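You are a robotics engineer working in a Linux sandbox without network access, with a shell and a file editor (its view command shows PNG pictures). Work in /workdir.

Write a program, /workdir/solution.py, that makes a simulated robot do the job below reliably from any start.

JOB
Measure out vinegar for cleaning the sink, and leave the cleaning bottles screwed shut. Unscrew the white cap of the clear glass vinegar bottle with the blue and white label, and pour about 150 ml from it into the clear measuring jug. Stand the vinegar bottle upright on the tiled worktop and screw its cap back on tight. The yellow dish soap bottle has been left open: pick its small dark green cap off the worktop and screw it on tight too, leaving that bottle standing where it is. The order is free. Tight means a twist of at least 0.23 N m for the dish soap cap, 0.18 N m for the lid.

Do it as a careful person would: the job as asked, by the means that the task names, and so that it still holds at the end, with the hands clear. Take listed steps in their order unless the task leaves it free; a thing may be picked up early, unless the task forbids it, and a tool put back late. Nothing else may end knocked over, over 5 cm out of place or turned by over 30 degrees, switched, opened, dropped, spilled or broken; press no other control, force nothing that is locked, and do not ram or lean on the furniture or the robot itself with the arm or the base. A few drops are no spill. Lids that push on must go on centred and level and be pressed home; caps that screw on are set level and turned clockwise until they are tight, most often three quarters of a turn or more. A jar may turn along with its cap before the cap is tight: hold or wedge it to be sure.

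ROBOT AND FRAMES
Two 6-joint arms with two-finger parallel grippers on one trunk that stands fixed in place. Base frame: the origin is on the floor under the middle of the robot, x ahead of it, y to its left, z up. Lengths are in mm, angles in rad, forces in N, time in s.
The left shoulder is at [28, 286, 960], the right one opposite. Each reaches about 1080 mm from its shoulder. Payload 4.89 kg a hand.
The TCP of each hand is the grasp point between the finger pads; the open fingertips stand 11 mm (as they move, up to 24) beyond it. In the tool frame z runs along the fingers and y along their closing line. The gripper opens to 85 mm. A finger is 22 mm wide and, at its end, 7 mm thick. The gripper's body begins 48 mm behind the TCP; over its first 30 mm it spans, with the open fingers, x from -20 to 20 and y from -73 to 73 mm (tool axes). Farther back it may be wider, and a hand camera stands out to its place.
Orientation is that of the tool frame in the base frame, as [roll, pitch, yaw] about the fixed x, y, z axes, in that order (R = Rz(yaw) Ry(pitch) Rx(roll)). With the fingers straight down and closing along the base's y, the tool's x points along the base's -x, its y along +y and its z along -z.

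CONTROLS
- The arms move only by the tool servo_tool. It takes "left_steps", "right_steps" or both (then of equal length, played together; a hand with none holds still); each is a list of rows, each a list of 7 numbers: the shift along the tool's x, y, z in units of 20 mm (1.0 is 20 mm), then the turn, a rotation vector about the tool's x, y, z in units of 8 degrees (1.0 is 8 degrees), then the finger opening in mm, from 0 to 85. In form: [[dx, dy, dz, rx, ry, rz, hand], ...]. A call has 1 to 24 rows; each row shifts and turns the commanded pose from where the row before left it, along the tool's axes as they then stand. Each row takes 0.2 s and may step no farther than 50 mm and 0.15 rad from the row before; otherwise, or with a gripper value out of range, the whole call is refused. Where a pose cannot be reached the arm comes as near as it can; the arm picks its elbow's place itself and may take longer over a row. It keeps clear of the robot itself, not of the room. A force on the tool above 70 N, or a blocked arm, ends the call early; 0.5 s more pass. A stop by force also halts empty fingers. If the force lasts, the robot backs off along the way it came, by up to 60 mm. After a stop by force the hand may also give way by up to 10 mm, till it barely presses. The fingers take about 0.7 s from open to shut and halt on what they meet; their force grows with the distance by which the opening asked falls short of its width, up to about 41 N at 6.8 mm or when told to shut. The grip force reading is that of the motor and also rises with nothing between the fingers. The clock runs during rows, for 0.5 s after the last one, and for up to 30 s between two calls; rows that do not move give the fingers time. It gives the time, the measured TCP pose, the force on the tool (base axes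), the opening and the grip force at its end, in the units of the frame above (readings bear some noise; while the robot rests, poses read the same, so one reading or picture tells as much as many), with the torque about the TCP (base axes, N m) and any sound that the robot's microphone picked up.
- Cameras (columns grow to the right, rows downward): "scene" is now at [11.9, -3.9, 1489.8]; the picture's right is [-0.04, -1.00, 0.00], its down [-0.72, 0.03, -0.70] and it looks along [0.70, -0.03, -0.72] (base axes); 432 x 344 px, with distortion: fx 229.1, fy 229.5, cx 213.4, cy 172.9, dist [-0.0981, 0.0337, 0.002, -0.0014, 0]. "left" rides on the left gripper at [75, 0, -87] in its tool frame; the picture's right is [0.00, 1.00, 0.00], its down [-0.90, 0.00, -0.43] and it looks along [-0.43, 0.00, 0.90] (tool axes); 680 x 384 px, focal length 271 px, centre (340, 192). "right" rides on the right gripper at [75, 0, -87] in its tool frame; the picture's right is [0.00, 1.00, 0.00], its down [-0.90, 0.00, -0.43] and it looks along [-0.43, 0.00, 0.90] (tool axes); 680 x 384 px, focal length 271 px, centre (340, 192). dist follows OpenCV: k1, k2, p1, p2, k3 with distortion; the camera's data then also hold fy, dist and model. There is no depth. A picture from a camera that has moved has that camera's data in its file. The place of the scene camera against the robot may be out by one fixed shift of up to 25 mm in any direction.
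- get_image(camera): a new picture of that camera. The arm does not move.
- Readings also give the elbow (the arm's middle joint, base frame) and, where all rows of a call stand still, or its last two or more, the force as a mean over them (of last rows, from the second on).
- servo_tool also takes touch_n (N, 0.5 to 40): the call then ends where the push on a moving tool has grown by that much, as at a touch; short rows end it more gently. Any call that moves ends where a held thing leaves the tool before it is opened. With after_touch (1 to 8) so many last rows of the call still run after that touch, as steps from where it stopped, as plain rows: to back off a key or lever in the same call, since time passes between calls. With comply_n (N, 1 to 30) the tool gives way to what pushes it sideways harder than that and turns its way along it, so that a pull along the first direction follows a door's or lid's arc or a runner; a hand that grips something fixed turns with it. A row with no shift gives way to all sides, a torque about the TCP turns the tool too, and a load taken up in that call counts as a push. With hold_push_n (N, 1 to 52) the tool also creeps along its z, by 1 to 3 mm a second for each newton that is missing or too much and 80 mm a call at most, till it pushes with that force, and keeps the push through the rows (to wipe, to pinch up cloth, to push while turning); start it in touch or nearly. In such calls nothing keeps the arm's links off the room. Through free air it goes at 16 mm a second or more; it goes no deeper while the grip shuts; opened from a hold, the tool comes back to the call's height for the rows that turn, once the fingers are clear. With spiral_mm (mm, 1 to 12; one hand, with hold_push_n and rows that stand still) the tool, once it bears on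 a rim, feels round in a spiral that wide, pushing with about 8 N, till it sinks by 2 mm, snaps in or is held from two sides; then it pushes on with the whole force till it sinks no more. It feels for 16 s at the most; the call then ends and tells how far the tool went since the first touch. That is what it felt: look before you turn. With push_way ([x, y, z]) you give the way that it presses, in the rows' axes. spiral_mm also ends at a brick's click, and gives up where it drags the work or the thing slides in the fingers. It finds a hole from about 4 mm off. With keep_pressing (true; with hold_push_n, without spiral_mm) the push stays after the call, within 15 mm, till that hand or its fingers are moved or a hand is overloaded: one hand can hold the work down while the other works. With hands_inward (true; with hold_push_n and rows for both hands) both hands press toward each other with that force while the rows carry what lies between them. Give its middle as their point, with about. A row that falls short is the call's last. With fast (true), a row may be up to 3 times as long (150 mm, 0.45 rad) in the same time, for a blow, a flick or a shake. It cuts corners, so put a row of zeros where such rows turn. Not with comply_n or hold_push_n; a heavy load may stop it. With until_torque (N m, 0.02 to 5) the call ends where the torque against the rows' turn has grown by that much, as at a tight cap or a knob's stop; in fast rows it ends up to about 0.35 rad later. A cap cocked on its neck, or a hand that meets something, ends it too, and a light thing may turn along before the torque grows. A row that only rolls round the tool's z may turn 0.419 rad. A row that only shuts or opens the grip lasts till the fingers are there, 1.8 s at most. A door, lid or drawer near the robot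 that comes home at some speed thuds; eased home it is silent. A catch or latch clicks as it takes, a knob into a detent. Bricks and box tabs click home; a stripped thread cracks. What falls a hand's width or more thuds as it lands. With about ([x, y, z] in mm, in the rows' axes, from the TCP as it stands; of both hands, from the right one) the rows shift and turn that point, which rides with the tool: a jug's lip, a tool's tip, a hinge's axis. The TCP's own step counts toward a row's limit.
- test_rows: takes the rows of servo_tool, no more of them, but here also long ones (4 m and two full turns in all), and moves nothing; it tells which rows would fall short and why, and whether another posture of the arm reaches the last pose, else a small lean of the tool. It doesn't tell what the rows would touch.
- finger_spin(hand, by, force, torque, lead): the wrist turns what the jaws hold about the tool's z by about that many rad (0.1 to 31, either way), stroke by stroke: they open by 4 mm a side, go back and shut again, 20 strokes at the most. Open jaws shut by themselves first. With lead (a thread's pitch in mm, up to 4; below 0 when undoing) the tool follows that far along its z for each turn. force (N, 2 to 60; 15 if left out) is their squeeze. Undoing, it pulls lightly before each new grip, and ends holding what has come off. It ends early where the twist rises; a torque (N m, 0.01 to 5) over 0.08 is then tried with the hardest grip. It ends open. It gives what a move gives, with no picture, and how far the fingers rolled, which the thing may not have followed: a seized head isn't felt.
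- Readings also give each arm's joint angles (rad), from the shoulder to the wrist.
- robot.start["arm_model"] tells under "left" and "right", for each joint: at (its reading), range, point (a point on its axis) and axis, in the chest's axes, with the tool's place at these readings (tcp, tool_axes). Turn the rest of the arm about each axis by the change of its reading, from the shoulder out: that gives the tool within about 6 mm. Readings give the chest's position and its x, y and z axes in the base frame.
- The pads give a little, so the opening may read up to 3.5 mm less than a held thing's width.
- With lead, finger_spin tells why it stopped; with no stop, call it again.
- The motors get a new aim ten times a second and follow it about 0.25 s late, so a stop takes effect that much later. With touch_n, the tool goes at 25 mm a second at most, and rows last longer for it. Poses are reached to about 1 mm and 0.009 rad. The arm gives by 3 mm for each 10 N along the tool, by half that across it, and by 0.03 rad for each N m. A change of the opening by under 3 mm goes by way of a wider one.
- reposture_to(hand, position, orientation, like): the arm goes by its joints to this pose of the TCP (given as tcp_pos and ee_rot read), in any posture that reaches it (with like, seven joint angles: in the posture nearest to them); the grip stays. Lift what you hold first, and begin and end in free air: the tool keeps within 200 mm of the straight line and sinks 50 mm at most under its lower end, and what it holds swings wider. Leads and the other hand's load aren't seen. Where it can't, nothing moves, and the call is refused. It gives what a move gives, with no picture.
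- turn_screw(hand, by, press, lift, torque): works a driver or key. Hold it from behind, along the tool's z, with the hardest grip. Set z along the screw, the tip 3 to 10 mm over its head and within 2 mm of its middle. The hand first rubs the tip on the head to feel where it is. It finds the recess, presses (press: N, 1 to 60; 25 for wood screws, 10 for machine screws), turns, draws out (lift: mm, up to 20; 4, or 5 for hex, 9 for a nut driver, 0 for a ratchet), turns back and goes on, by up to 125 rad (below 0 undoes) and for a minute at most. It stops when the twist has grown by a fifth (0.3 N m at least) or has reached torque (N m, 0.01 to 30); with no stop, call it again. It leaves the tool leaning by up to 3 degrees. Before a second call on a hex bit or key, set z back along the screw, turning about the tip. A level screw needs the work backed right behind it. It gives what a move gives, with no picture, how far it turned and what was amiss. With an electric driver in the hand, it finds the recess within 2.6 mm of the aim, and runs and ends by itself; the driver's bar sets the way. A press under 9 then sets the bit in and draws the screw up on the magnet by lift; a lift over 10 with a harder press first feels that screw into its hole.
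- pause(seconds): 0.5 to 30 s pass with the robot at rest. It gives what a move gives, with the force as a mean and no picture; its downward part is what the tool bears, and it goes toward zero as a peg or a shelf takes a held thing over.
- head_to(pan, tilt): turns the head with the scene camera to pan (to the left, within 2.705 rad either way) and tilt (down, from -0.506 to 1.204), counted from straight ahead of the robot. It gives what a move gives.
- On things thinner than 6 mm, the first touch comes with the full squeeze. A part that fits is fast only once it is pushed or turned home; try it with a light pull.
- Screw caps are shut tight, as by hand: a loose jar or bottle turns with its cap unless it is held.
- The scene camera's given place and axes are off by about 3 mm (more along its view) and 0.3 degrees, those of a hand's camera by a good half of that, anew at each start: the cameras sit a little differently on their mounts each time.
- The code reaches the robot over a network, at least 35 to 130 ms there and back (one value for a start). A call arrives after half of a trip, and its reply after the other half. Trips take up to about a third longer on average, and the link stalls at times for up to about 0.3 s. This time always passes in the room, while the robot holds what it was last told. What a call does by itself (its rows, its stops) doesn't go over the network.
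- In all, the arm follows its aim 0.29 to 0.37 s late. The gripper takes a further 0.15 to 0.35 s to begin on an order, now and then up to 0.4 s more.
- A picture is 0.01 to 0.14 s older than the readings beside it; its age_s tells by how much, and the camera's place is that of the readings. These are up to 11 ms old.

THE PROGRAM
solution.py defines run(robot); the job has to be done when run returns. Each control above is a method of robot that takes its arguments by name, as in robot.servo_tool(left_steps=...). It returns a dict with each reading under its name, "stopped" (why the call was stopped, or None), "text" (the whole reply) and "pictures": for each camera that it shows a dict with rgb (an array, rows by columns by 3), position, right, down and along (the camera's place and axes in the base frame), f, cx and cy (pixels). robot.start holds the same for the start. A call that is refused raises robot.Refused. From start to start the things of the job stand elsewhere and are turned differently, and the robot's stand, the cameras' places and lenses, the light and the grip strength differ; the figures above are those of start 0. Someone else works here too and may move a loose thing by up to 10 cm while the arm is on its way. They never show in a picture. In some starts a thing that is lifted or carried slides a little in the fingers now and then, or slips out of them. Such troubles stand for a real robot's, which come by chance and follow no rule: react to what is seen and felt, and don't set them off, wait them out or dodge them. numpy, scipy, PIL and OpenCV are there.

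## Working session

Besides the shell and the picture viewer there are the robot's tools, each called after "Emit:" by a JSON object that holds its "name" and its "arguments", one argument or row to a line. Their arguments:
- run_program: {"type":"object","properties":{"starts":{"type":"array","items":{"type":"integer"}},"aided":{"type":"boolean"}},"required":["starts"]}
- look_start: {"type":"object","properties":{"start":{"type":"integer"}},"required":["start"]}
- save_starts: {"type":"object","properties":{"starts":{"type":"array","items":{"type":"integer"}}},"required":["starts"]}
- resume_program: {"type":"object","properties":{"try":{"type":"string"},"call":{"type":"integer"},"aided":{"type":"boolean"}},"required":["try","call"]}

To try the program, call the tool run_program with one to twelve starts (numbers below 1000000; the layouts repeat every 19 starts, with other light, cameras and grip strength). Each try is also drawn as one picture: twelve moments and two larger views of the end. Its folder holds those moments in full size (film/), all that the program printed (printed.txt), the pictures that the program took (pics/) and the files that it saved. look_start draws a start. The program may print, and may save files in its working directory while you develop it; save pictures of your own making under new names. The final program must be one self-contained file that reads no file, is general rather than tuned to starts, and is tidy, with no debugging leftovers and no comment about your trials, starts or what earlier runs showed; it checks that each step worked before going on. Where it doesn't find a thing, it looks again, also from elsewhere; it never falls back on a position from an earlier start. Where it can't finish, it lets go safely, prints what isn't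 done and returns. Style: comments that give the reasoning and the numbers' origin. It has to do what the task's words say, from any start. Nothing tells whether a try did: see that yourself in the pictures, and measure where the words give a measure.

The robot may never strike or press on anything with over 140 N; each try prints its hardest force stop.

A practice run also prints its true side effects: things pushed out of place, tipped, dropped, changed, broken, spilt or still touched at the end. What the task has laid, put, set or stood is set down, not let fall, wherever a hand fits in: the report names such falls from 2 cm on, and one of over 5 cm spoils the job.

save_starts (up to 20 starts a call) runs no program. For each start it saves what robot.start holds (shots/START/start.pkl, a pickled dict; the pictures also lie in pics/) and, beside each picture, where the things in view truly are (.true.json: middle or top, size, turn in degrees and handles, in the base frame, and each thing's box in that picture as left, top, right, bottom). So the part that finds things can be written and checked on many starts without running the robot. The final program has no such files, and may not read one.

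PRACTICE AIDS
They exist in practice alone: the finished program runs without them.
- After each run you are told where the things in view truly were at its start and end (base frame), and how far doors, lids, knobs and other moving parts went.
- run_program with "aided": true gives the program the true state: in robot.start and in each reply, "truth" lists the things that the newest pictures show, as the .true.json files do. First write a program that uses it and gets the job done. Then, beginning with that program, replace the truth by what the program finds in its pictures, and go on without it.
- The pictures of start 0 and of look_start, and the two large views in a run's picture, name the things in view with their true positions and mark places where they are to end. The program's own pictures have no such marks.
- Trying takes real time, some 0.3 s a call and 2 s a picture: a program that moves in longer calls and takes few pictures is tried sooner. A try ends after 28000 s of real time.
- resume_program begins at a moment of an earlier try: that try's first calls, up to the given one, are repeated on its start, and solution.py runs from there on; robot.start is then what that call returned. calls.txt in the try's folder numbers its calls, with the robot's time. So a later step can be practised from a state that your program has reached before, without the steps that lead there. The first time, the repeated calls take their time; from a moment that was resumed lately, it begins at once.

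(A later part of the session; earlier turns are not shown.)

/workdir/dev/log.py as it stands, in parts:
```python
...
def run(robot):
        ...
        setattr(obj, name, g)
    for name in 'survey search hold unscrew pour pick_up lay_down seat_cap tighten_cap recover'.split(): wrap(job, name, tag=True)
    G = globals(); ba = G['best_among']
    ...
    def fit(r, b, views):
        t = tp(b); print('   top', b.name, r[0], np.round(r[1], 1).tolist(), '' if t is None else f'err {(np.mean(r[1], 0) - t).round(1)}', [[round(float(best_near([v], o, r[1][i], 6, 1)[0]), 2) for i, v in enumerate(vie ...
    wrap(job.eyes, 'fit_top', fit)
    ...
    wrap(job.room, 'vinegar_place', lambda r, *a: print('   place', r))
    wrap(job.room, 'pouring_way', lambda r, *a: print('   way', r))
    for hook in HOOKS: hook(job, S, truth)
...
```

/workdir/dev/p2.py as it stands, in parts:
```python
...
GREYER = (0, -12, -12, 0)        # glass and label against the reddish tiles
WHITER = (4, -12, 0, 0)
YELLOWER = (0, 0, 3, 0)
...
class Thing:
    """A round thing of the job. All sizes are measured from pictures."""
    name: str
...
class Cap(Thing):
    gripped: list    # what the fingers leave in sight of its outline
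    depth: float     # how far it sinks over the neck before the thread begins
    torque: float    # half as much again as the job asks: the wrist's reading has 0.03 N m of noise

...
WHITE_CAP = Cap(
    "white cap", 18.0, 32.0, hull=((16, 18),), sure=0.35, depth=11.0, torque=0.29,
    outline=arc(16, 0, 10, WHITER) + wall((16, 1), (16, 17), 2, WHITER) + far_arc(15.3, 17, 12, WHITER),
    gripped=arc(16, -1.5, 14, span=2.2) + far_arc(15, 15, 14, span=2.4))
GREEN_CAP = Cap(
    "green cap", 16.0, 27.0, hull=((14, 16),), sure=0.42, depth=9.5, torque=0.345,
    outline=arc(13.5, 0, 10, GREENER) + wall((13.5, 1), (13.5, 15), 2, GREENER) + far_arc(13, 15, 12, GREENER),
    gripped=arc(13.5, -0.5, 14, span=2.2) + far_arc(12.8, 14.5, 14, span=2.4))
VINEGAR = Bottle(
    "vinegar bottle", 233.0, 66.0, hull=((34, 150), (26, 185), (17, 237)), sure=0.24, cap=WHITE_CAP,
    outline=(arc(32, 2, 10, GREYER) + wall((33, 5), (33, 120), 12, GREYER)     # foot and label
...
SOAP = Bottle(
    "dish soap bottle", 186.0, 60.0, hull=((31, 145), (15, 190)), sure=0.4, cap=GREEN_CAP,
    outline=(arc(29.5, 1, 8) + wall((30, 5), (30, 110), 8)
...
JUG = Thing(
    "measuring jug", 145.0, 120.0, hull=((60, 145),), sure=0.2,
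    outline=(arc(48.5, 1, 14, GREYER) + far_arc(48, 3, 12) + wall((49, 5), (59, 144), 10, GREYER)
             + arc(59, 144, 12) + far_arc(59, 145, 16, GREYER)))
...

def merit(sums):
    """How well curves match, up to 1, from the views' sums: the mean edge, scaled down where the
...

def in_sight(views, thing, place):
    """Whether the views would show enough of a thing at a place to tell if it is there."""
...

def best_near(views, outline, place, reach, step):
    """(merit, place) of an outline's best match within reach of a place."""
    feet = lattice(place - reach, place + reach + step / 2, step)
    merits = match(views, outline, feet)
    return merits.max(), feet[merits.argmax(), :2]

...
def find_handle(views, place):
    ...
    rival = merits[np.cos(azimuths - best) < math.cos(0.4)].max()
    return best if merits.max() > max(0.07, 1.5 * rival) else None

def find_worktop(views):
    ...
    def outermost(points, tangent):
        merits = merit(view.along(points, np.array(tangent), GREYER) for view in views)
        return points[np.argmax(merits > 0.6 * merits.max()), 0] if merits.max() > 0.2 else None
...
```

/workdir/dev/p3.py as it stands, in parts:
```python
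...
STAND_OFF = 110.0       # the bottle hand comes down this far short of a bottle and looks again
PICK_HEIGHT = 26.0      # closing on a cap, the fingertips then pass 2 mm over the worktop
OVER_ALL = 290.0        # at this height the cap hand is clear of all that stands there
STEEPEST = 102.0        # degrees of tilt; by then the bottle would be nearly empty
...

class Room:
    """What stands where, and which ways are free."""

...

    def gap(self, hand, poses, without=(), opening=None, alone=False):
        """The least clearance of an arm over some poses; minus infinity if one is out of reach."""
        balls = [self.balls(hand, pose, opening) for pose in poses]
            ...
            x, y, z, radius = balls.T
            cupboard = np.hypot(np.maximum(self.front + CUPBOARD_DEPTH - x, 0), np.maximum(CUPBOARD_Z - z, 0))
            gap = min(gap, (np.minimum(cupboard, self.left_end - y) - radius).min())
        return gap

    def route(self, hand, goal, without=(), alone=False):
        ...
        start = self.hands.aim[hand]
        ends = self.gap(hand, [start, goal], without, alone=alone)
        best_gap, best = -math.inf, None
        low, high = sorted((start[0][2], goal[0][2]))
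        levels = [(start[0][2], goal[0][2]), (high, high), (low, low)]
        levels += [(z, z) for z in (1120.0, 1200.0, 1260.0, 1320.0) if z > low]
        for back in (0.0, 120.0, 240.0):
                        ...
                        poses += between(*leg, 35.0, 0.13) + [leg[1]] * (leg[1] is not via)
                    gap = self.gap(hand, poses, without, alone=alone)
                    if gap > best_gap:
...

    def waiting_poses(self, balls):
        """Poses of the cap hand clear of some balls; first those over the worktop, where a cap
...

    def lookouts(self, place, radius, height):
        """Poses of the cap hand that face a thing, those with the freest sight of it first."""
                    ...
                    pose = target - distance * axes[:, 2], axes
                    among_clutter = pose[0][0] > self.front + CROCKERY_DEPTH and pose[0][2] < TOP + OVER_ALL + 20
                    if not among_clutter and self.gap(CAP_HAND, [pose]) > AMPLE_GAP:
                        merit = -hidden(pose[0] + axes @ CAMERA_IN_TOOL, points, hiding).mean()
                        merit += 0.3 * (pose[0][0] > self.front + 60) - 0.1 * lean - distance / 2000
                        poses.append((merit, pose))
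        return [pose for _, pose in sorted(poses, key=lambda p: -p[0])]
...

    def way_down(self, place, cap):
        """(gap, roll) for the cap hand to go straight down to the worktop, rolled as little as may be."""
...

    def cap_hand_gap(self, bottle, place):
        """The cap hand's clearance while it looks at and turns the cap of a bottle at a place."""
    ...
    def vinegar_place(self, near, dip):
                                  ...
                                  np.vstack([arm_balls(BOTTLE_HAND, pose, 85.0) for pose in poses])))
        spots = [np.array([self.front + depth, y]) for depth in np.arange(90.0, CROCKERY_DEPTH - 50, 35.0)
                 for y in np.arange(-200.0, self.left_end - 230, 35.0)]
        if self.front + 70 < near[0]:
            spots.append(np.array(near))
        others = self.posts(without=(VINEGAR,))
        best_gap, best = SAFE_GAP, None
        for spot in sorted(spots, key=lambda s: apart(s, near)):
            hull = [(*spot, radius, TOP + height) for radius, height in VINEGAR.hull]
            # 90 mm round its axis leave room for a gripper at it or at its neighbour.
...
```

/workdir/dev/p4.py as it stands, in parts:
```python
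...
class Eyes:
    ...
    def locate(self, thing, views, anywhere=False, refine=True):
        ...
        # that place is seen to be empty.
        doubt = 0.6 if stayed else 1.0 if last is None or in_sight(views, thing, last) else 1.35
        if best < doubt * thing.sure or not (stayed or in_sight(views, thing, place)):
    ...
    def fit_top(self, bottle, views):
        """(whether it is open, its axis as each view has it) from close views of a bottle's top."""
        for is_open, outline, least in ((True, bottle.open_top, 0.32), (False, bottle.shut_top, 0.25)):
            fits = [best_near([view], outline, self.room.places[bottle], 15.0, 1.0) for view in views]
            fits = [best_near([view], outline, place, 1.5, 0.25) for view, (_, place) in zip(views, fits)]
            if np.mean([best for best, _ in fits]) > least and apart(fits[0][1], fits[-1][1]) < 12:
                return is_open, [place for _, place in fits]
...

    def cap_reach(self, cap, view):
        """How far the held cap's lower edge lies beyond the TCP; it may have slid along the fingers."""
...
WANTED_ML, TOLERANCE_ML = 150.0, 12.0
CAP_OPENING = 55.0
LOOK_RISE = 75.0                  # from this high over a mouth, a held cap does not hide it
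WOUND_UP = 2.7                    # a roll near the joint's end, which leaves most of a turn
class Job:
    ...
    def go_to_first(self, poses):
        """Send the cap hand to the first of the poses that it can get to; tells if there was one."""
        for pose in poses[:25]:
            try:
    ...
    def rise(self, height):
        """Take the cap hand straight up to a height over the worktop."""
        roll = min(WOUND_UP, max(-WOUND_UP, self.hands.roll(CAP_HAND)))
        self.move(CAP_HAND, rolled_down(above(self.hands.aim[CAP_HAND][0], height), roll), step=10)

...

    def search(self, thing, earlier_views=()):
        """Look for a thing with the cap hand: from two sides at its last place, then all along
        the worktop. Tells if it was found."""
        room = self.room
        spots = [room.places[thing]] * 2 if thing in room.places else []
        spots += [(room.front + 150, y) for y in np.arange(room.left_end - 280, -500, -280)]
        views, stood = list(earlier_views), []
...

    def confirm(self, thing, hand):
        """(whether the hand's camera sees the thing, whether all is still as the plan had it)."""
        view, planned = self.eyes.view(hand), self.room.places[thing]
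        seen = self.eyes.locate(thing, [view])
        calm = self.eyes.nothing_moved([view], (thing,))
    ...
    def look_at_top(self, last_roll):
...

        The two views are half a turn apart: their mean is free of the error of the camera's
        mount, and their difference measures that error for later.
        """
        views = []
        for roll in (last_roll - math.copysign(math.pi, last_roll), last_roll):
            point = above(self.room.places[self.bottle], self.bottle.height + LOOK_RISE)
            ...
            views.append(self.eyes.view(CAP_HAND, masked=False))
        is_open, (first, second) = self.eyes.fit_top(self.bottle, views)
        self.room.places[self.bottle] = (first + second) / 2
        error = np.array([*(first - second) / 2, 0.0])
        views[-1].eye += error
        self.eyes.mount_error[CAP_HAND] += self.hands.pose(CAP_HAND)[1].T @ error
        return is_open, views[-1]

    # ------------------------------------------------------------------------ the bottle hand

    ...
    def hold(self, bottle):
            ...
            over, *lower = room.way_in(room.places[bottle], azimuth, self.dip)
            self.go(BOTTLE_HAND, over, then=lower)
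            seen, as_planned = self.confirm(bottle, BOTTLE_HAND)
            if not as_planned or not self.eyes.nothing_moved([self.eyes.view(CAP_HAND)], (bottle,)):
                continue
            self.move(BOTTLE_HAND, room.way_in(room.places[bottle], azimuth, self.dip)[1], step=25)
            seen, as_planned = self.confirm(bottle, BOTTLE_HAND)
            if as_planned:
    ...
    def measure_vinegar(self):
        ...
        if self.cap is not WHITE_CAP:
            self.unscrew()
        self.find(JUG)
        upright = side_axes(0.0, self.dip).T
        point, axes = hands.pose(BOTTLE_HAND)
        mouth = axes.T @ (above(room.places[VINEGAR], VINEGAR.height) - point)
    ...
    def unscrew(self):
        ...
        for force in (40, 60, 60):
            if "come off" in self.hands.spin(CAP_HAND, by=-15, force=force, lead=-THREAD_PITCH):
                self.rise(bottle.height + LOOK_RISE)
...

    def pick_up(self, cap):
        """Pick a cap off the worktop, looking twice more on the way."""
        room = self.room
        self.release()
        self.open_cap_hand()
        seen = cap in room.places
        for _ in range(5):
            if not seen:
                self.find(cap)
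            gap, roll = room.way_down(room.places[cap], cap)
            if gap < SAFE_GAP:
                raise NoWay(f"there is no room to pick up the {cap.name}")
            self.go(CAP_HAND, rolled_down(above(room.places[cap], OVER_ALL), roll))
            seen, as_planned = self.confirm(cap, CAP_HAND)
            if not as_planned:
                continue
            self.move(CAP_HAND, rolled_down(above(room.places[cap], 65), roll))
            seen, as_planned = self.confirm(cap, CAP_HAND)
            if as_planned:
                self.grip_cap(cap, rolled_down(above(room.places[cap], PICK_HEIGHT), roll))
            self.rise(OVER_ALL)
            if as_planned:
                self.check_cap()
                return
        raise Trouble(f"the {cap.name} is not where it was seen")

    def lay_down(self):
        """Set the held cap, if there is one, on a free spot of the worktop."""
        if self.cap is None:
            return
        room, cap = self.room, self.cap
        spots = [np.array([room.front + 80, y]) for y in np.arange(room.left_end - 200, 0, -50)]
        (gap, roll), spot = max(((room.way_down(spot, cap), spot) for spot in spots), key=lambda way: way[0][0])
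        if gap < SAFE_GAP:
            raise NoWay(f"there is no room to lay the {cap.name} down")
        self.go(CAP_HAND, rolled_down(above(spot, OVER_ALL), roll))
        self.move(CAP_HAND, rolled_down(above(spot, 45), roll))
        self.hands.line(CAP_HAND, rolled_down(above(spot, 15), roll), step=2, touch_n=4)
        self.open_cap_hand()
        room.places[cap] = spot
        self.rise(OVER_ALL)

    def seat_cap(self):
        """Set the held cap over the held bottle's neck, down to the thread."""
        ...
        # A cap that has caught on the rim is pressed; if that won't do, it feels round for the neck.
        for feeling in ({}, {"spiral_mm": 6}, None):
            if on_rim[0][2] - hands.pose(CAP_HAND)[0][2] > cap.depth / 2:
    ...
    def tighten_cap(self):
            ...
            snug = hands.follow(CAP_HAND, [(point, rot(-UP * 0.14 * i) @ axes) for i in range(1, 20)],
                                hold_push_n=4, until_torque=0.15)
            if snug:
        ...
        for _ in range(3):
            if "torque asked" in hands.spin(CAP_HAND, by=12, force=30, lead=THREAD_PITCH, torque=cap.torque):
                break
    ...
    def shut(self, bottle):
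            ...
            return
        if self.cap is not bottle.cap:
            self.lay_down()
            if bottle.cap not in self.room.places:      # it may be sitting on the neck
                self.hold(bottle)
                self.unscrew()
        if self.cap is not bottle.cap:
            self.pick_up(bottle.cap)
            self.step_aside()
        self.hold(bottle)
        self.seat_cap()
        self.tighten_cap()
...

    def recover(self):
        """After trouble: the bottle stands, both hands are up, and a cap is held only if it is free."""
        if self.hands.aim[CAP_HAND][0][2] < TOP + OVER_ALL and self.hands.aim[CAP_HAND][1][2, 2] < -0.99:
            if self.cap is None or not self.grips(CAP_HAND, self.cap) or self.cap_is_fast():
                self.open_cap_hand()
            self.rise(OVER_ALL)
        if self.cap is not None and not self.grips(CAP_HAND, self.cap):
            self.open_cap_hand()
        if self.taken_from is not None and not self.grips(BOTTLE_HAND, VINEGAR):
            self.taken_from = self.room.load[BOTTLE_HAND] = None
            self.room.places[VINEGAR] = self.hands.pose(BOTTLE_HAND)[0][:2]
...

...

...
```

View /tmp/a.png

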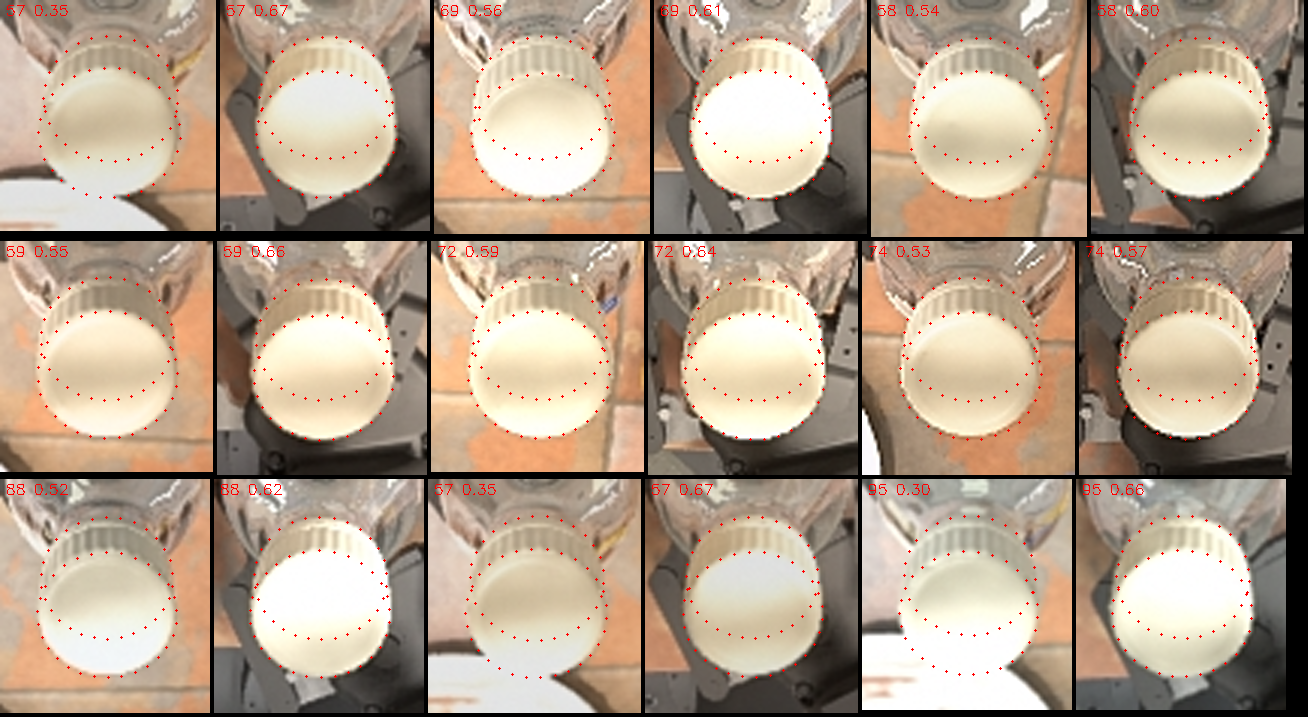

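```bash
cd /workdir && cat dev/lay.py dev/tplan.py; cp -r dev /tmp/dev_v1; python3 - <<'E'
def edit(p,pairs):
    s=open(p).read()
    for a,b in pairs:
        assert s.count(a)==1,(p,s.count(a),a)
        s=s.replace(a,b)
    open(p,'w').write(s)
def between(p,a,b,new):
    s=open(p).read(); i=s.index(a); j=s.index(b,i); open(p,'w').write(s[:i]+new+s[j:])
open('dev/ed.py','w').write('''def edit(p,pairs):
    s=open(p).read()
    for a,b in pairs:
        assert s.count(a)==1,(p,s.count(a),a)
        s=s.replace(a,b)
    open(p,'w').write(s)
def between(p,a,b,new):
    s=open(p).read(); i=s.index(a); j=s.index(b,i); open(p,'w').write(s[:i]+new+s[j:])
''')
edit('dev/p2.py',[
('WHITER = (4, -12, 0, 0)','LESS_RED = (0, -12, 0, 0)'),
('''    gripped: list    # what the fingers leave in sight of its outline
''','''    gripped: list    # what the fingers leave in sight of its outline
    hollow: list     # its inner rim and floor, which show if it lies upside down
'''),
('sure=0.35, depth=11.0','sure=0.42, depth=11.0'),
('''    outline=arc(16, 0, 10, WHITER) + wall((16, 1), (16, 17), 2, WHITER) + far_arc(15.3, 17, 12, WHITER),
    gripped=arc(16, -1.5, 14, span=2.2) + far_arc(15, 15, 14, span=2.4))''',
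'''    outline=arc(16, 0, 8) + wall((16, 1), (16, 17), 2) + arc(15.3, 17.5, 8) + far_arc(15.7, 17.5, 14, LESS_RED),
    gripped=arc(16, -1.5, 14, span=2.2) + far_arc(15, 15, 14, span=2.4),
    hollow=arc(14.2, 18, 8, DARKER, span=2.0) + far_arc(13.5, 2, 8, span=2.0))'''),
('sure=0.42, depth=9.5','sure=0.48, depth=9.5'),
('''    gripped=arc(13.5, -0.5, 14, span=2.2) + far_arc(12.8, 14.5, 14, span=2.4))''',
'''    gripped=arc(13.5, -0.5, 14, span=2.2) + far_arc(12.8, 14.5, 14, span=2.4),
    hollow=arc(11.7, 16, 8, DARKER, span=2.0) + far_arc(11, 2, 8, span=2.0))'''),
('sure=0.24, cap=WHITE','sure=0.31, cap=WHITE'),('sure=0.4, cap=GREEN','sure=0.38, cap=GREEN'),('sure=0.2,\n','sure=0.3,\n'),
('best if merits.max() > max(0.07, 1.5 * rival) else None','best if merits.max() > max(0.12, 1.25 * rival) else None'),
('merits = merit(view.along(points, np.array(tangent), GREYER) for view in views)','merits = merit([view.along(points, np.array(tangent), GREYER) for view in views], strict=True)'),
('''def best_near(views, outline, place, reach, step):''','''def best_near(views, outline, place, reach, step, strict=False):'''),
('''    merits = match(views, outline, feet)
    return merits.max(), feet''','''    merits = match(views, outline, feet, strict)
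    return merits.max(), feet'''),
])
between('dev/p2.py','def merit(sums)','def in_sight','''def merit(sums, strict=False):
    """How well curves match, up to 1, from the views' sums.

    It is the mean edge; a quarter of a curve or more counts as blank, so that a glimpse can't win.
    Unless strict, it loses little where colours tell nothing, as in an overexposed picture.
    """
    seen, edge, cued, cue = sum(sums)
    agreement = (cue + 1e-6) / (cued + 1e-6)
    share = 0.2 + agreement if strict else 0.8 + agreement / 2
    return edge / (np.maximum(seen, 0.5) + 0.25) * np.clip(share, 0, 1)


def match(views, outline, feet, strict=False):
    return np.concatenate([merit([view.round_thing(outline, some) for view in views], strict)
                           for some in np.array_split(feet, 1 + len(feet) // 4000)])


''')

edit('dev/p3.py',[
('''PICK_HEIGHT = 26.0      # closing on a cap, the fingertips then pass 2 mm over the worktop
''','''CAP_OPENING = 55.0      # leaves 11 mm or more on either side of a cap
HOVER = 60.0            # at this height the cap hand and its cap pass over another cap
'''),
('''class Room:
''','''def skimming_height(axes):
    """The TCP's height at which nearly shut fingertips, 24 mm beyond it and 22 mm wide, clear the worktop."""
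    return 24 * abs(axes[2, 2]) + 11 * abs(axes[2, 0]) + 1.5


class Room:
'''),
('''                        merit += 0.3 * (pose[0][0] > self.front + 60) - 0.1 * lean - distance / 2000
                        poses.append((merit, pose))''','''                        poses.append((merit - 0.1 * lean - distance / 2000, pose))'''),
('''        spots = [np.array([self.front + depth, y]) for depth in np.arange(90.0, CROCKERY_DEPTH - 50, 35.0)
                 for y in np.arange(-200.0, self.left_end - 230, 35.0)]
        if self.front + 70 < near[0]:
            spots.append(np.array(near))
''',''),
('''        for spot in sorted(spots, key=lambda s: apart(s, near)):
            hull''','''        for spot in [near] * bool(near[0] > self.front + 70) + self.bare_spots(near):
            hull'''),
])
between('dev/p3.py','    def waiting_poses','    def lookouts','''    def bare_spots(self, near):
        """Spots on the worktop's front strip, where no crockery is; the nearest first."""
        return sorted((np.array([self.front + depth, y]) for depth in np.arange(90.0, CROCKERY_DEPTH - 50, 35.0)
                       for y in np.arange(-200.0, self.left_end - 230, 35.0)), key=lambda spot: apart(spot, near))

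    def waiting_poses(self, balls):
        """Poses of the cap hand clear of some balls. A cap is best held just over the worktop,
        where it comes to no harm if it slips out."""
        points = [above((self.front + depth, self.left_end - aside), height) for depth in (150, 70, -60, -160)
                  for aside in (240, 340) for height in (320, 390, 460)]
        if self.load[CAP_HAND] is not None:
            points = [above(spot, HOVER) for spot in self.bare_spots(self.hands.aim[CAP_HAND][0])[::3]] + points
        poses = []
        for pose in (rolled_down(point, 0.0) for point in points):
            gap = self.gap(CAP_HAND, [pose])
            if gap > SAFE_GAP:
                poses.append((min(gap + 20, gap_between(self.balls(CAP_HAND, pose), balls), 50.0), pose))
        return [pose for gap, pose in sorted(poses, key=lambda p: -p[0]) if gap > SAFE_GAP]

''')
between('dev/p3.py','    def way_down','    def cap_hand_gap','''    def way_down(self, place, cap, lean=0.0):
        """(gap, axes) for the cap hand to go straight down to the worktop, rolled as little as may be."""
        ways = []
        for roll in np.linspace(-2.6, 2.6, 17):
            axes = rolled_down(above(place, 0), roll)[1] @ rot([0.0, lean, 0.0])
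            poses = [(above(place, z), axes) for z in np.linspace(skimming_height(axes), OVER_ALL, 6)]
            gap = min(AMPLE_GAP, self.gap(CAP_HAND, poses, (cap,), CAP_OPENING))
            ways.append((gap - abs(roll), gap, axes))
        return max(ways, key=lambda way: way[0])[1:]

    def cap_place(self, cap, lean, keep_free=()):
        """(place, axes) to lay the held cap down at: the nearest spot with a hand's room all round."""
        posts = self.posts(without=(cap,)) + [(*place, VINEGAR.width / 2) for place in keep_free]
        best_gap, best = SAFE_GAP, None
        for spot in self.bare_spots(self.hands.aim[CAP_HAND][0]):
            gap = min([(apart(spot, post) - post[2] - 45.0) / 2 for post in posts] + [AMPLE_GAP])
            if gap > best_gap:
                own, axes = self.way_down(spot, cap, lean)
                if own > best_gap:
                    best_gap, best = min(gap, own), (spot, axes)
        if best is None:
            raise NoWay(f"there is no room to lay the {cap.name} down")
        return best

    @staticmethod
    def quarter_turn(place, yaw, heights):
        """The cap hand's poses that tip a cap by 90 degrees about its middle, which is at the
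        first of the heights before and at the second after.

        The hand leans from 50 degrees with its camera up to 40 with it down. On the way the cap
        is lifted by 10 mm, so that its corners clear the worktop.
        """
        axes = [down_axes(yaw, lean) for lean in np.radians(np.linspace(-50, 40, 14))]
        middle = sum(end[2] * (height - skimming_height(end)) for end, height in zip((axes[0], axes[-1]), heights))
        poses = [(above(place, z) - a @ middle, a) for z, a in zip(np.linspace(*heights, len(axes)), axes)]
        return poses[:1] + [shifted(pose, 10 * UP) for pose in poses] + poses[-1:]

    def turning_yaw(self, cap):
        """A yaw at which the cap hand can turn a cap over where it lies, or None."""
        place = self.places[cap]
        if self.front + 60 < place[0] < self.front + CROCKERY_DEPTH - 40:
            for yaw in sorted(np.arange(-3.0, 3.1, 0.25), key=abs):
                poses = self.quarter_turn(place, yaw, (cap.width / 2,) * 2)[::3]
                poses += [shifted(poses[end], rise * UP) for end in (0, -1) for rise in (80, 160, OVER_ALL)]
                if self.gap(CAP_HAND, poses, (cap,), CAP_OPENING) > 20:
                    return yaw
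        return None

''')

edit('dev/p4.py',[
('doubt = 0.6 if stayed else 1.0 if last is None or in_sight(views, thing, last) else 1.35','doubt = 0.75 if stayed else 1.0 if last is None or in_sight(views, thing, last) else 1.25'),
('''(False, bottle.shut_top, 0.25)):
            fits = [best_near([view], outline, self.room.places[bottle], 15.0, 1.0) for view in views]
            fits = [best_near([view], outline, place, 1.5, 0.25) for view, (_, place) in zip(views, fits)]
            if np.mean([best for best, _ in fits]) > least and apart(fits[0][1], fits[-1][1]) < 12:''',
'''(False, bottle.shut_top, 0.22)):
            fits = [best_near([view], outline, self.room.places[bottle], 18.0, 1.0, is_open) for view in views]
            fits = [best_near([view], outline, place, 1.5, 0.25, is_open) for view, (_, place) in zip(views, fits)]
            if np.mean([best for best, _ in fits]) > least and apart(fits[0][1], fits[-1][1]) < 20:'''),
('''    def cap_reach(self''','''    def upside_down(self, cap, view):
        return best_near([view], cap.hollow, self.room.places[cap], 1.0, 0.5, strict=True)[0] > 0.25

    def cap_reach(self'''),
('CAP_OPENING = 55.0\n',''),
('for pose in poses[:25]:','for pose in poses[:40]:'),
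('''    def search(self, thing, earlier_views=()):
        """Look for a thing with the cap hand: from two sides at its last place, then all along
        the worktop. Tells if it was found."""
        room = self.room
        spots = [room.places[thing]] * 2 if thing in room.places else []
''','''    def search(self, thing, earlier_views=(), lost_at=None):
        """Look for a thing with the cap hand: from two sides where it last was, then all along
        the worktop. Tells if it was found."""
        room = self.room
        last = room.places.get(thing, lost_at)
        spots = [] if last is None else [last] * 2
'''),
('''    def confirm(self, thing, hand):
        """(whether the hand's camera sees the thing, whether all is still as the plan had it)."""
        view, planned = self.eyes.view(hand), self.room.places[thing]
''','''    def confirm(self, thing, view):
        """(whether the view shows the thing, whether all is still as the plan had it)."""
        planned = self.room.places[thing]
'''),
('''then=lower)
            seen, as_planned = self.confirm(bottle, BOTTLE_HAND)''','''then=lower)
            seen, as_planned = self.confirm(bottle, self.eyes.view(BOTTLE_HAND))'''),
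('''step=25)
            seen, as_planned = self.confirm(bottle, BOTTLE_HAND)''','''step=25)
            seen, as_planned = self.confirm(bottle, self.eyes.view(BOTTLE_HAND))'''),
('''        roll = min(WOUND_UP, max(-WOUND_UP, self.hands.roll(CAP_HAND)))
        self.move(CAP_HAND, rolled_down(above(self.hands.aim[CAP_HAND][0], height), roll), step=10)''',
'''        point, axes = self.hands.aim[CAP_HAND]
        self.move(CAP_HAND, (above(point, height), axes), step=12)'''),
('''            self.unscrew()
        self.find(JUG)
''','''            self.unscrew()
        self.lay_down(keep_free=[room.vinegar_place(room.places[VINEGAR], self.dip)[0]])
        self.find(JUG)
'''),
('for feeling in ({}, {"spiral_mm": 6}, None):','for feeling in ({}, {}, {"spiral_mm": 6}, None):'),
])
between('dev/p4.py','        The two views are half a turn apart','    # ------------------------------------------------------------------------ the bottle hand','''        An empty hand takes two views, half a turn apart: their mean is free of the error of the
        camera's mount, and their difference measures that error for later views.
        """
        views = []
        for roll in [last_roll - math.copysign(math.pi, last_roll)] * (self.cap is None) + [last_roll]:
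            point = above(self.room.places[self.bottle], self.bottle.height + LOOK_RISE)
            self.go(CAP_HAND, rolled_down(point, roll))
            views.append(self.eyes.view(CAP_HAND, masked=False))
        is_open, places = self.eyes.fit_top(self.bottle, views)
        self.room.places[self.bottle] = np.mean(places, axis=0)
        error = np.array([*(places[0] - places[-1]) / 2, 0.0])
        self.eyes.mount_error[CAP_HAND] += self.hands.pose(CAP_HAND)[1].T @ error
        return is_open, views[-1]

''')
between('dev/p4.py','    def pick_up(self, cap)','    def seat_cap','''    def pick_up(self, cap):
        """Pick a cap off the worktop, looking twice more on the way.

        One that has fallen or been moved may have to be fetched from beside a thing, with the
        hand leaning away from it, or be turned over first.
        """
        room = self.room
        seen = cap in room.places
        for _ in range(7):
            if not seen or room.way_down(room.places[cap], cap)[0] < 20:
                self.release()          # the other arm hides it or is in the way
            if not seen:
                self.find(cap)
            for lean in (0.0, 0.55):
                gap, axes = room.way_down(room.places[cap], cap, lean)
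                if gap > SAFE_GAP:
                    break
            else:
                raise NoWay(f"there is no room to pick up the {cap.name}")
            for height in (OVER_ALL, HOVER):
                self.go(CAP_HAND, (above(room.places[cap], height), axes), without=(cap,))
                view = self.eyes.view(CAP_HAND)
                seen, as_planned = self.confirm(cap, view)
                if not as_planned:
                    break
            else:
                upside_down = self.eyes.upside_down(cap, view)
                if not (upside_down and self.turn_over(cap)):
                    self.grip_cap(cap, (above(room.places[cap], skimming_height(axes)), axes))
                    self.rise(HOVER)
                    self.check_cap()
                    if not upside_down and not lean:
                        return
                    self.lay_down()
        raise Trouble(f"the {cap.name} cannot be picked up")

    def turn_over(self, cap):
        """Tip a cap onto its side and from there onto its rim. Tells if there was room for that."""
        self.release()
        yaw = self.room.turning_yaw(cap)
        if yaw is None:
            return False
        flat, on_side = cap.height / 2, cap.width / 2
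        first, second = (self.room.quarter_turn(self.room.places[cap], yaw, heights)
                         for heights in ((flat, on_side), (on_side, flat)))
        self.go(CAP_HAND, shifted(first[0], 40 * UP), without=(cap,))
        # While the hand swings back, its fingers stay close by the cap, so that it can't roll off.
        for way_there, turn in (([], first), (second[-2:0:-1], second)):
            for poses, opening in ((way_there + turn[:1], 0), (turn[1:], cap.width + 8)):
                if self.hands.follow(CAP_HAND, poses[:-1]) or self.hands.line(CAP_HAND, poses[-1], step=4):
                    raise Trouble(f"the hand was stopped while it turned the {cap.name} over")
                self.hands.grip(CAP_HAND, opening)
        self.open_cap_hand()
        self.rise(HOVER)
        return True

    def lay_down(self, keep_free=()):
        """Set the held cap, if there is one, on a free spot of the worktop."""
        cap = self.cap
        if cap is None:
            return
        place, axes = self.room.cap_place(cap, math.asin(self.hands.aim[CAP_HAND][1][2, 0]), keep_free)
        self.go(CAP_HAND, (above(place, 45), axes))
        if not self.hands.line(CAP_HAND, (above(place, 10), axes), step=2, touch_n=4):
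            raise Trouble(f"the {cap.name} did not meet the worktop")
        self.check_cap()
        self.open_cap_hand()
        self.room.places[cap] = place
        self.rise(HOVER)

''')
between('dev/p4.py','        if self.cap is not bottle.cap:\n            self.lay_down()','        self.seat_cap()','''        if self.cap is not bottle.cap:
            self.lay_down()
            self.hold(bottle)
            self.unscrew()              # after trouble, the cap may be sitting askew on the neck
        if self.cap is not bottle.cap:
            self.pick_up(bottle.cap)
        self.hold(bottle)
''')
between('dev/p4.py','    def recover(self)','    def let_go','''    def recover(self):
        """After trouble: the bottle stands, a cap is held only if it is free, and a lost one is sought."""
        cap, point = self.cap, self.hands.aim[CAP_HAND][0]
        if cap is None or not self.grips(CAP_HAND, cap) or self.cap_is_fast():
            self.open_cap_hand()
        if point[2] < TOP + OVER_ALL:
            self.rise(point[2] - TOP + 45)      # off a neck or the worktop
        if self.taken_from is not None and not self.grips(BOTTLE_HAND, VINEGAR):
            self.taken_from = self.room.load[BOTTLE_HAND] = None
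            self.room.places[VINEGAR] = self.hands.pose(BOTTLE_HAND)[0][:2]
        self.release()
        if cap is not self.cap:
            self.search(cap, lost_at=point[:2])

''')
edit('dev/log.py',[("pick_up lay_down seat_cap","pick_up turn_over lay_down seat_cap"),("r[1][i], 6, 1)[0])","r[1][i], 6, 1, o is b.open_top)[0])"),
("    wrap(job.room, 'pouring_way'","""    wrap(job.room, 'cap_place', lambda r, *a: print('   capplace', r[0]))
    wrap(job.eyes, 'upside_down', lambda r, cap, v: print('   hollow', r, round(best_near([v], cap.hollow, job.room.places[cap], 1.0, 0.5, True)[0], 2), truth.get(TN[cap], {}).get('tilt')))
    wrap(job.room, 'pouring_way'""")])
E
dev/build.sh log.py
```

```text
import json, numpy as np, math
def layout(i):
    T={}
    for c in ['scene','left','right']:
        for t in json.load(open(f'/workdir/shots/{i%19}/pics/000_{c}.true.json'))['things']: T[t['name']]=t
    w=np.array(T['tiled worktop']['top'][:2]); a=math.radians(T['measuring jug']['yaw'])
    return dict(edge=w[0]-365, wy=w[1], vinegar=np.array(T['vinegar bottle']['centre'][:2]), soap=np.array(T['dish soap bottle']['centre'][:2]),
       jug=np.array(T['measuring jug']['centre'][:2])-15*np.array([math.cos(a),math.sin(a)]), handle=a, green=w+[-290,230])
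import sys,time
exec(open('p1.py').read()+open('p2_stub.py').read()+open('p3.py').read())
from lay import layout
np.set_printoptions(precision=2,suppress=True)
class H:
    aim={'left':(np.array([380,400,1300.]),down_axes(-0.5,0.3)),'right':(np.array([400,-250,1300.]),side_axes(0.4,0.5))}
    def width(s,h): return 64
for i in range(19):
    L=layout(i); r=Room(H()); r.front=L['edge']; r.left_end=L['wy']+690
    r.places={VINEGAR:L['vinegar'],SOAP:L['soap'],JUG:L['jug'],GREEN_CAP:L['green']}; r.handle=None
    t=time.time()
    w=r.side_grasps(VINEGAR); r.handle=L['handle']; w2=r.side_grasps(VINEGAR); r.handle=None
    g=r.cap_hand_gap(VINEGAR,L['vinegar']); 
    pl=r.vinegar_place(L['vinegar'],0.2); r.places[VINEGAR]=pl[0]; ws=r.side_grasps(SOAP); g2=r.cap_hand_gap(SOAP,L['soap'])
    del r.places[VINEGAR]
    U=side_axes(0,0.2).T; m=U[:,2]*151
    r.load['right']=np.array([[*(U[:,2]*(h-82)),ra] for h,ra in ((25,36),(60,35),(95,35),(130,34),(165,25),(195,17),(222,17))])
    pw=r.pouring_way(m,U)
    print(i,np.array(w[0][1:]) if w else None,np.array(w2[0][1:]),round(g) if g>-1e9 else g,L['vinegar'],pl,np.array(ws[0][1:]),len(ws),round(g2),np.array(pw),round(time.time()-t,1))
1430 ../solution.py
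```

```bash
cd /workdir && python3 - <<'E'
import sys; sys.path.insert(0,'dev')
from ed import *
edit('dev/p3.py',[
('''    def gap(self, hand, poses, without=(), opening=None, alone=False):
        """The least clearance of an arm over some poses; minus infinity if one is out of reach."""''',
'''    def gap(self, hand, poses, without=(), opening=None, alone=False, shy=False):
        """The least clearance of an arm over some poses; minus infinity if one is out of reach.

        If alone, the other arm does not count. If shy, all the space behind the bare front strip
        counts as taken, as high as the kettle and the spray bottles.
        """'''),
('''            cupboard = np.hypot(np.maximum(self.front + CUPBOARD_DEPTH - x, 0), np.maximum(CUPBOARD_Z - z, 0))
            gap = min(gap, (np.minimum(cupboard, self.left_end - y) - radius).min())
''','''            corners = [(self.front + CUPBOARD_DEPTH - x, CUPBOARD_Z - z)]
            corners += [(self.front + CROCKERY_DEPTH + AMPLE_GAP - x, z - TOP - OVER_ALL)] * shy
            distances = [self.left_end - y] + [np.hypot(*np.maximum(corner, 0)) for corner in corners]
            gap = min(gap, np.min(distances - radius))
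'''),
('''        ends = self.gap(hand, [start, goal], without, alone=alone)
''','''        shy = bool(self.gap(hand, [start, goal], without, alone=alone, shy=True) > SAFE_GAP)
        ends = self.gap(hand, [start, goal], without, alone=alone, shy=shy)
'''),
('''(high, high), (low, low)]
''','''(high, high), (low, low)] if shy else [(high, high)]
'''),
('gap = self.gap(hand, poses, without, alone=alone)','gap = self.gap(hand, poses, without, alone=alone, shy=shy)'),
('''                    among_clutter = pose[0][0] > self.front + CROCKERY_DEPTH and pose[0][2] < TOP + OVER_ALL + 20
                    if not among_clutter and self.gap(CAP_HAND, [pose]) > AMPLE_GAP:''','''                    if self.gap(CAP_HAND, [pose], shy=True) > AMPLE_GAP:'''),
('gap = min(AMPLE_GAP, self.gap(CAP_HAND, poses, (cap,), CAP_OPENING))\n            ways.append((gap - abs(roll), gap, axes))',
 '''gap, shy_gap = (min(AMPLE_GAP, self.gap(CAP_HAND, poses, (cap,), CAP_OPENING, shy=shy))
                            for shy in (False, True))
            ways.append((gap + shy_gap / 4 - abs(roll), gap, axes))'''),
('if self.gap(CAP_HAND, poses, (cap,), CAP_OPENING) > 20:','if self.gap(CAP_HAND, poses, (cap,), CAP_OPENING, shy=True) > 20:'),
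('if self.front + 60 < place[0] < self.front + CROCKERY_DEPTH - 40:','if place[0] > self.front + 60:'),
('''            gap = self.gap(CAP_HAND, [pose])
            if gap > SAFE_GAP:''','''            gap = self.gap(CAP_HAND, [pose], shy=True)
            if gap > SAFE_GAP:'''),
])
E
cat > dev/fake.py <<'E'
"""logic and planning test without the simulator: fake.py MODE seeds..."""
import sys,time,io,contextlib,traceback; sys.path.insert(0,'/workdir/dev')
exec(''.join(open(f'/workdir/dev/p{i}.py').read() for i in (1,2,3,4)))
from lay import layout
class Robot:
    class Refused(Exception): pass
    start={'pictures':{'left':1,'right':1}}
class World: pass
def trial(seed,mode):
    rng=np.random.default_rng(seed); L=layout(seed); W=World(); front=L['edge']-7; end=L['wy']+703
    P={VINEGAR:L['vinegar'],SOAP:L['soap'],JUG:L['jug'],GREEN_CAP:L['green']}; P={k:np.array(v,float) for k,v in P.items()}
    W.inv=set(); W.open={SOAP}; W.tilt=0; W.carry=0; W.handle=L['handle']; notes=[]
    def ok(th,p):
        if p[0]<front+7+th.width/2+10 or p[0]>front+(310 if th is SOAP else 240): return False
        J=p if th is JUG else P[JUG]
        for o,q in {**P,th:p}.items():
            if o is not JUG and apart(q,J+83*heading(W.handle)[:2])<o.width/2+25: return False
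        return all(apart(p,q)>(th.width+o.width)/2+(10 if isinstance(th,Cap) else 30) for o,q in P.items() if o is not th)
    def scatter(th,at,lo,hi):
        for _ in range(500):
            p=at[:2]+rng.uniform(lo,hi)*heading(rng.uniform(0,7))[:2]
            if ok(th,p): P[th]=p; return
    if mode=='move': th=list(P)[rng.integers(4)]; scatter(th,P[th],50,100); notes.append(th.name)
    W.drop=rng.uniform(0,1500) if mode=='drop' else 1e9
    P0={k.name[:3]:(v-[front,0]).round().tolist() for k,v in P.items()}
    class H(Hands):
        def __init__(s,r):
            s.opening={'left':85.,'right':85.}; s.held={'left':None,'right':None}; s.spun=False
            s.aim={'left':(np.array([433,193,1259.]),down_axes(0)),'right':(np.array([365,-132,1259.]),down_axes(0))}
        def pose(s,h): return s.aim[h]
        def width(s,h): return s.held[h].width-1 if s.held[h] else s.opening[h]
        def roll(s,h): return solve_arm(h,s.aim[h])[0][-1]
        def call(s,*a,**k): pass
        def weigh(s,h,t): return 6.5-max(0,W.tilt-85)*28*NEWTONS_PER_ML
        def reposture(s,h,p): s.aim[h]=p
        def spin(s,h,by,**k):
            b=s.held['right']
            if by<0: W.open.add(b); s.aim[h]=rolled_down(s.aim[h][0],2.72); return 'come off'
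            W.open.discard(b); s.held[h]=None; return 'torque asked'
        def grip(s,h,o):
            s.opening[h]=o; p=s.aim[h][0]
            if o==0:
                if h=='left' and p[2]>1100: s.held[h]=WHITE_CAP
                else:
                    for th in list(P):
                        if apart(P[th],p)<30 and isinstance(th,Cap)==(h=='left'): s.held[h]=th; W.at=P.pop(th)
            elif s.held[h]:
                th=s.held[h]; P[th]=p[:2].copy(); s.held[h]=None
                if h=='left' and s.aim[h][1][2,0]<-.5: W.inv.discard(th); P[th]=W.at; notes.append('q')
        def follow(s,h,poses,**k):
            for p in poses:
                if h=='left' and s.held[h] and p[0][2]>TOP+70:
                    W.carry+=np.linalg.norm(p[0]-s.aim[h][0])
                    if W.carry>W.drop and not k:
                        th=s.held[h]; s.held[h]=None; W.drop=1e9; scatter(th,p[0],0,130); notes.append(('drop',th.name,(P[th]-[front,0]).round().tolist() if th in P else None))
                        if rng.random()<.5: W.inv.add(th)
                        return 'left the tool'
                if 'until_torque' in k and s.roll(h)<-1.8: return 'torque'
                if 'touch_n' in k and p[0][2]<s.aim[h][0][2]-.1 and s.held[h] and p[0][2]<poses[-1][0][2]+(8 if p[0][2]>1000 else 15): return 'touch'
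                s.aim[h]=p
                if h=='right' and s.held[h]: W.tilt=max(W.tilt,math.degrees(math.acos(min(1,p[1][2]@side_axes(0,job.dip)[2]))))
    class E(Eyes):
        def view(s,*a,**k): return 1
        def locate(s,th,views,anywhere=False,refine=True):
            if th not in P: return False
            if refine: s.room.places[th]=P[th].copy()
            s.room.handle=W.handle; return True
        def fit_top(s,b,views): return b in W.open,[job.hands.aim['right'][0][:2]]*len(views)
        def cap_reach(s,*a): return 22
        def upside_down(s,cap,v): return cap in W.inv
    G=globals(); old=Hands,Eyes; G.update(Hands=H,Eyes=E,find_worktop=lambda v:(front,end)); job=Job(Robot()); G['Hands'],G['Eyes']=old
    hold=job.hold; n=[0]
    def h2(b): n[0]+=job.bottle is not b; hold(b)
    job.hold=h2
    out=io.StringIO(); t=time.time()
    with contextlib.redirect_stdout(out):
        try: job.run()
        except Exception: print('CRASH',traceback.format_exc()[-700:])
    lines=[l for l in dict.fromkeys(out.getvalue().strip().split('\n')) if 'left the tool' not in l]; good='All done' in lines[-1]
    print(seed,'ok ' if good else 'BAD',f'holds {n[0]} carry {W.carry:.0f} cpu {time.time()-t:.0f}',notes,lines[:-1] if good else (lines,P0,round(W.handle,1),front),flush=True)
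if __name__=='__main__':
    for s in range(*map(int,sys.argv[2:])): trial(s,sys.argv[1])
E
export OMP_NUM_THREADS=1; python3 dev/fake.py plain 0 19
```

```text
0 ok  holds 3 carry 1903 cpu 2 [] []
1 ok  holds 2 carry 1646 cpu 2 [] []
2 ok  holds 3 carry 1618 cpu 1 [] []
3 ok  holds 2 carry 1614 cpu 1 [] []
4 ok  holds 3 carry 1854 cpu 2 [] []
5 ok  holds 3 carry 2000 cpu 2 [] []
6 ok  holds 3 carry 1905 cpu 2 [] []
7 ok  holds 3 carry 1916 cpu 2 [] []
8 ok  holds 2 carry 1511 cpu 2 [] []
9 ok  holds 3 carry 1688 cpu 2 [] []
10 ok  holds 2 carry 1560 cpu 2 [] []
11 ok  holds 3 carry 1869 cpu 2 [] []
12 BAD holds 4 carry 1188 cpu 1 [] (['Trouble: no clear way for the right arm', 'Poured 144 ml by weight. Not done: the dish soap bottle is not screwed shut'], {'vin': [125.0, -3.0], 'dis': [267.0, 270.0], 'mea': [108.0, -421.0], 'gre': [82.0, 150.0]}, -2.9, np.float64(498.0))
13 ok  holds 3 carry 1839 cpu 2 [] []
14 ok  holds 2 carry 1734 cpu 2 [] []
15 ok  holds 2 carry 1646 cpu 2 [] []
16 ok  holds 4 carry 1747 cpu 2 [] []
17 ok  holds 3 carry 1709 cpu 2 [] []
18 ok  holds 2 carry 1592 cpu 2 [] []
```

```bash
cd /workdir && python3 - <<'E'
import sys; sys.path.insert(0,'dev')
from ed import *
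edit('dev/p4.py',[
('''            self.lay_down()
            self.hold(bottle)
            self.unscrew()              # after trouble, the cap may be sitting askew on the neck
''','''            self.lay_down()
            if bottle.cap not in self.room.places:      # after trouble, it may sit askew on the neck
                self.hold(bottle)
                self.unscrew()
'''),
('''        An empty hand takes two views, half a turn apart: their mean is free of the error of the
        camera's mount, and their difference measures that error for later views.''','''        The two views are half a turn apart: their mean is free of the error of the camera's
        mount, and their difference measures that error for later views.'''),
('for roll in [last_roll - math.copysign(math.pi, last_roll)] * (self.cap is None) + [last_roll]:','for roll in (last_roll - math.copysign(math.pi, last_roll), last_roll):'),
('''        is_open, places = self.eyes.fit_top(self.bottle, views)
        self.room.places[self.bottle] = np.mean(places, axis=0)
        error = np.array([*(places[0] - places[-1]) / 2, 0.0])
''','''        is_open, (first, second) = self.eyes.fit_top(self.bottle, views)
        self.room.places[self.bottle] = (first + second) / 2
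        error = np.array([*(first - second) / 2, 0.0])
        views[-1].eye += error
'''),
])
E
export OMP_NUM_THREADS=1; cat > /tmp/b.py <<'E'
import sys; sys.path.insert(0,'/workdir/dev')
import fake
from fake import *
r0=Room.route
def route(s,hand,goal,without=(),alone=False):
    try: return r0(s,hand,goal,without,alone)
    except NoWay:
        st=s.hands.aim[hand]
        if hand=='right': print('NOWAY',st[0].round(),st[1][:,2].round(2),goal[0].round(),goal[1][:,2].round(2),[[round(max(-999,s.gap(hand,[p],without,alone=alone,shy=y))) for p in [st]+between(st,goal,60,.3)] for y in (0,1)],file=sys.stderr)
        raise
Room.route=route
for a in sys.argv[2:]: trial(int(a),sys.argv[1])
E
python3 /tmp/b.py plain 12
```

```text
12 BAD holds 1 carry 0 cpu 0 [] (['CRASH Traceback (most recent call last):', '  File "/workdir/dev/fake.py", line 77, in trial', '    try: job.run()', '         ~~~~~~~^^', '  File "<string>", line 1357, in run', '  File "<string>", line 1347, in attempt', '  File "<string>", line 1078, in measure_vinegar', '  File "<string>", line 1168, in unscrew', '  File "<string>", line 988, in look_at_top', "AttributeError: 'int' object has no attribute 'eye'"], {'vin': [125.0, -3.0], 'dis': [267.0, 270.0], 'mea': [108.0, -421.0], 'gre': [82.0, 150.0]}, -2.9, np.float64(498.0))
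```

```bash
cd /workdir && sed -i 's/def view(s,\*a,\*\*k): return 1/def view(s,*a,**k):\n            v=World(); v.eye=0; return v/' dev/fake.py && export OMP_NUM_THREADS=1 && python3 /tmp/b.py plain 12
```

```text
12 BAD holds 4 carry 1523 cpu 2 [] (['Trouble: no clear way for the right arm', 'Poured 144 ml by weight. Not done: the dish soap bottle is not screwed shut'], {'vin': [125.0, -3.0], 'dis': [267.0, 270.0], 'mea': [108.0, -421.0], 'gre': [82.0, 150.0]}, -2.9, np.float64(498.0))NOWAY [ 448. -230. 1270.] [ 0.87 -0.09 -0.48] [ 741.  132. 1205.] [ 0.17  0.98 -0.05] [[239, 191, 147, 110, 88, 80, 64, 63, 90], [239, 191, 147, 110, 88, 80, 64, 25, -9]]
NOWAY [ 448. -230. 1270.] [ 0.87 -0.09 -0.48] [ 741.  132. 1205.] [ 0.17  0.98 -0.05] [[239, 191, 147, 110, 88, 80, 64, 63, 90], [239, 191, 147, 110, 88, 80, 64, 25, -9]]
NOWAY [ 448. -230. 1270.] [ 0.87 -0.09 -0.48] [ 741.  132. 1205.] [ 0.17  0.98 -0.05] [[239, 191, 147, 110, 88, 80, 64, 63, 90], [239, 191, 147, 110, 88, 80, 64, 25, -9]]
```

```bash
cd /workdir && export OMP_NUM_THREADS=1 && cat > /tmp/c.py <<'E'
import sys; sys.path.insert(0,'/workdir/dev')
from fake import *
a=(np.array([448,-230,1270.]),side_axes(-.1,.5))
for z in (1205,1270):
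  b=(np.array([741,132,z*1.]),side_axes(1.4,.05))
  for p in between(a,b,35,.13): 
    s=solve_arm('right',p); print(p[0].round(), s and np.round(s[0],2))
E
python3 /tmp/c.py
```

```text
[ 469. -204. 1265.] [ 0.35 -0.19  0.    1.54 -0.72 -1.86  0.18]
[ 490. -178. 1261.] [ 0.32 -0.17  0.    1.55 -0.64 -1.74  0.13]
[ 511. -152. 1256.] [ 0.3  -0.14  0.    1.55 -0.57 -1.62  0.09]
[ 532. -127. 1251.] [ 0.28 -0.1   0.    1.54 -0.51 -1.5   0.05]
[ 553. -101. 1247.] [ 0.27 -0.05  0.    1.52 -0.45 -1.39  0.02]
[ 574.  -75. 1242.] [ 0.25  0.01  0.    1.49 -0.39 -1.27 -0.01]
[ 594.  -49. 1238.] [ 0.24  0.08  0.    1.45 -0.34 -1.16 -0.03]
[ 615.  -23. 1233.] [ 0.24  0.16  0.    1.4  -0.29 -1.05 -0.05]
[ 636.    3. 1228.] [ 0.23  0.25  0.    1.32 -0.26 -0.94 -0.07]
[ 657.   29. 1224.] [ 0.24  0.34  0.    1.23 -0.23 -0.83 -0.08]
[ 678.   54. 1219.] [ 0.24  0.45  0.    1.11 -0.22 -0.73 -0.1 ]
[ 699.   80. 1214.] [ 0.25  0.57  0.    0.96 -0.23 -0.63 -0.1 ]
[ 720.  106. 1210.] [ 0.26  0.7   0.    0.76 -0.26 -0.54 -0.11]
[ 741.  132. 1205.] [ 0.27  0.89  0.    0.45 -0.34 -0.44 -0.11]
[ 469. -204. 1270.] [ 0.35 -0.19  0.    1.53 -0.73 -1.86  0.18]
[ 490. -178. 1270.] [ 0.32 -0.16  0.    1.52 -0.67 -1.74  0.13]
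[ 511. -152. 1270.] [ 0.3  -0.13  0.    1.5  -0.61 -1.62  0.09]
[ 532. -127. 1270.] [ 0.28 -0.09  0.    1.48 -0.56 -1.5   0.05]
[ 553. -101. 1270.] [ 0.27 -0.04  0.    1.45 -0.51 -1.39  0.02]
[ 574.  -75. 1270.] [ 0.25  0.02  0.    1.42 -0.46 -1.27 -0.01]
[ 594.  -49. 1270.] [ 0.24  0.09  0.    1.36 -0.42 -1.16 -0.03]
[ 615.  -23. 1270.] [ 0.24  0.16  0.    1.29 -0.39 -1.05 -0.05]
[ 636.    3. 1270.] [ 0.23  0.25  0.    1.21 -0.37 -0.94 -0.07]
[ 657.   29. 1270.] [ 0.24  0.35  0.    1.1  -0.36 -0.83 -0.08]
[ 678.   54. 1270.] [ 0.24  0.46  0.    0.96 -0.36 -0.73 -0.1 ]
[ 699.   80. 1270.] [ 0.25  0.59  0.    0.78 -0.39 -0.63 -0.1 ]
[ 720.  106. 1270.] [ 0.26  0.75  0.    0.51 -0.46 -0.54 -0.11]
[ 741.  132. 1270.] None
```

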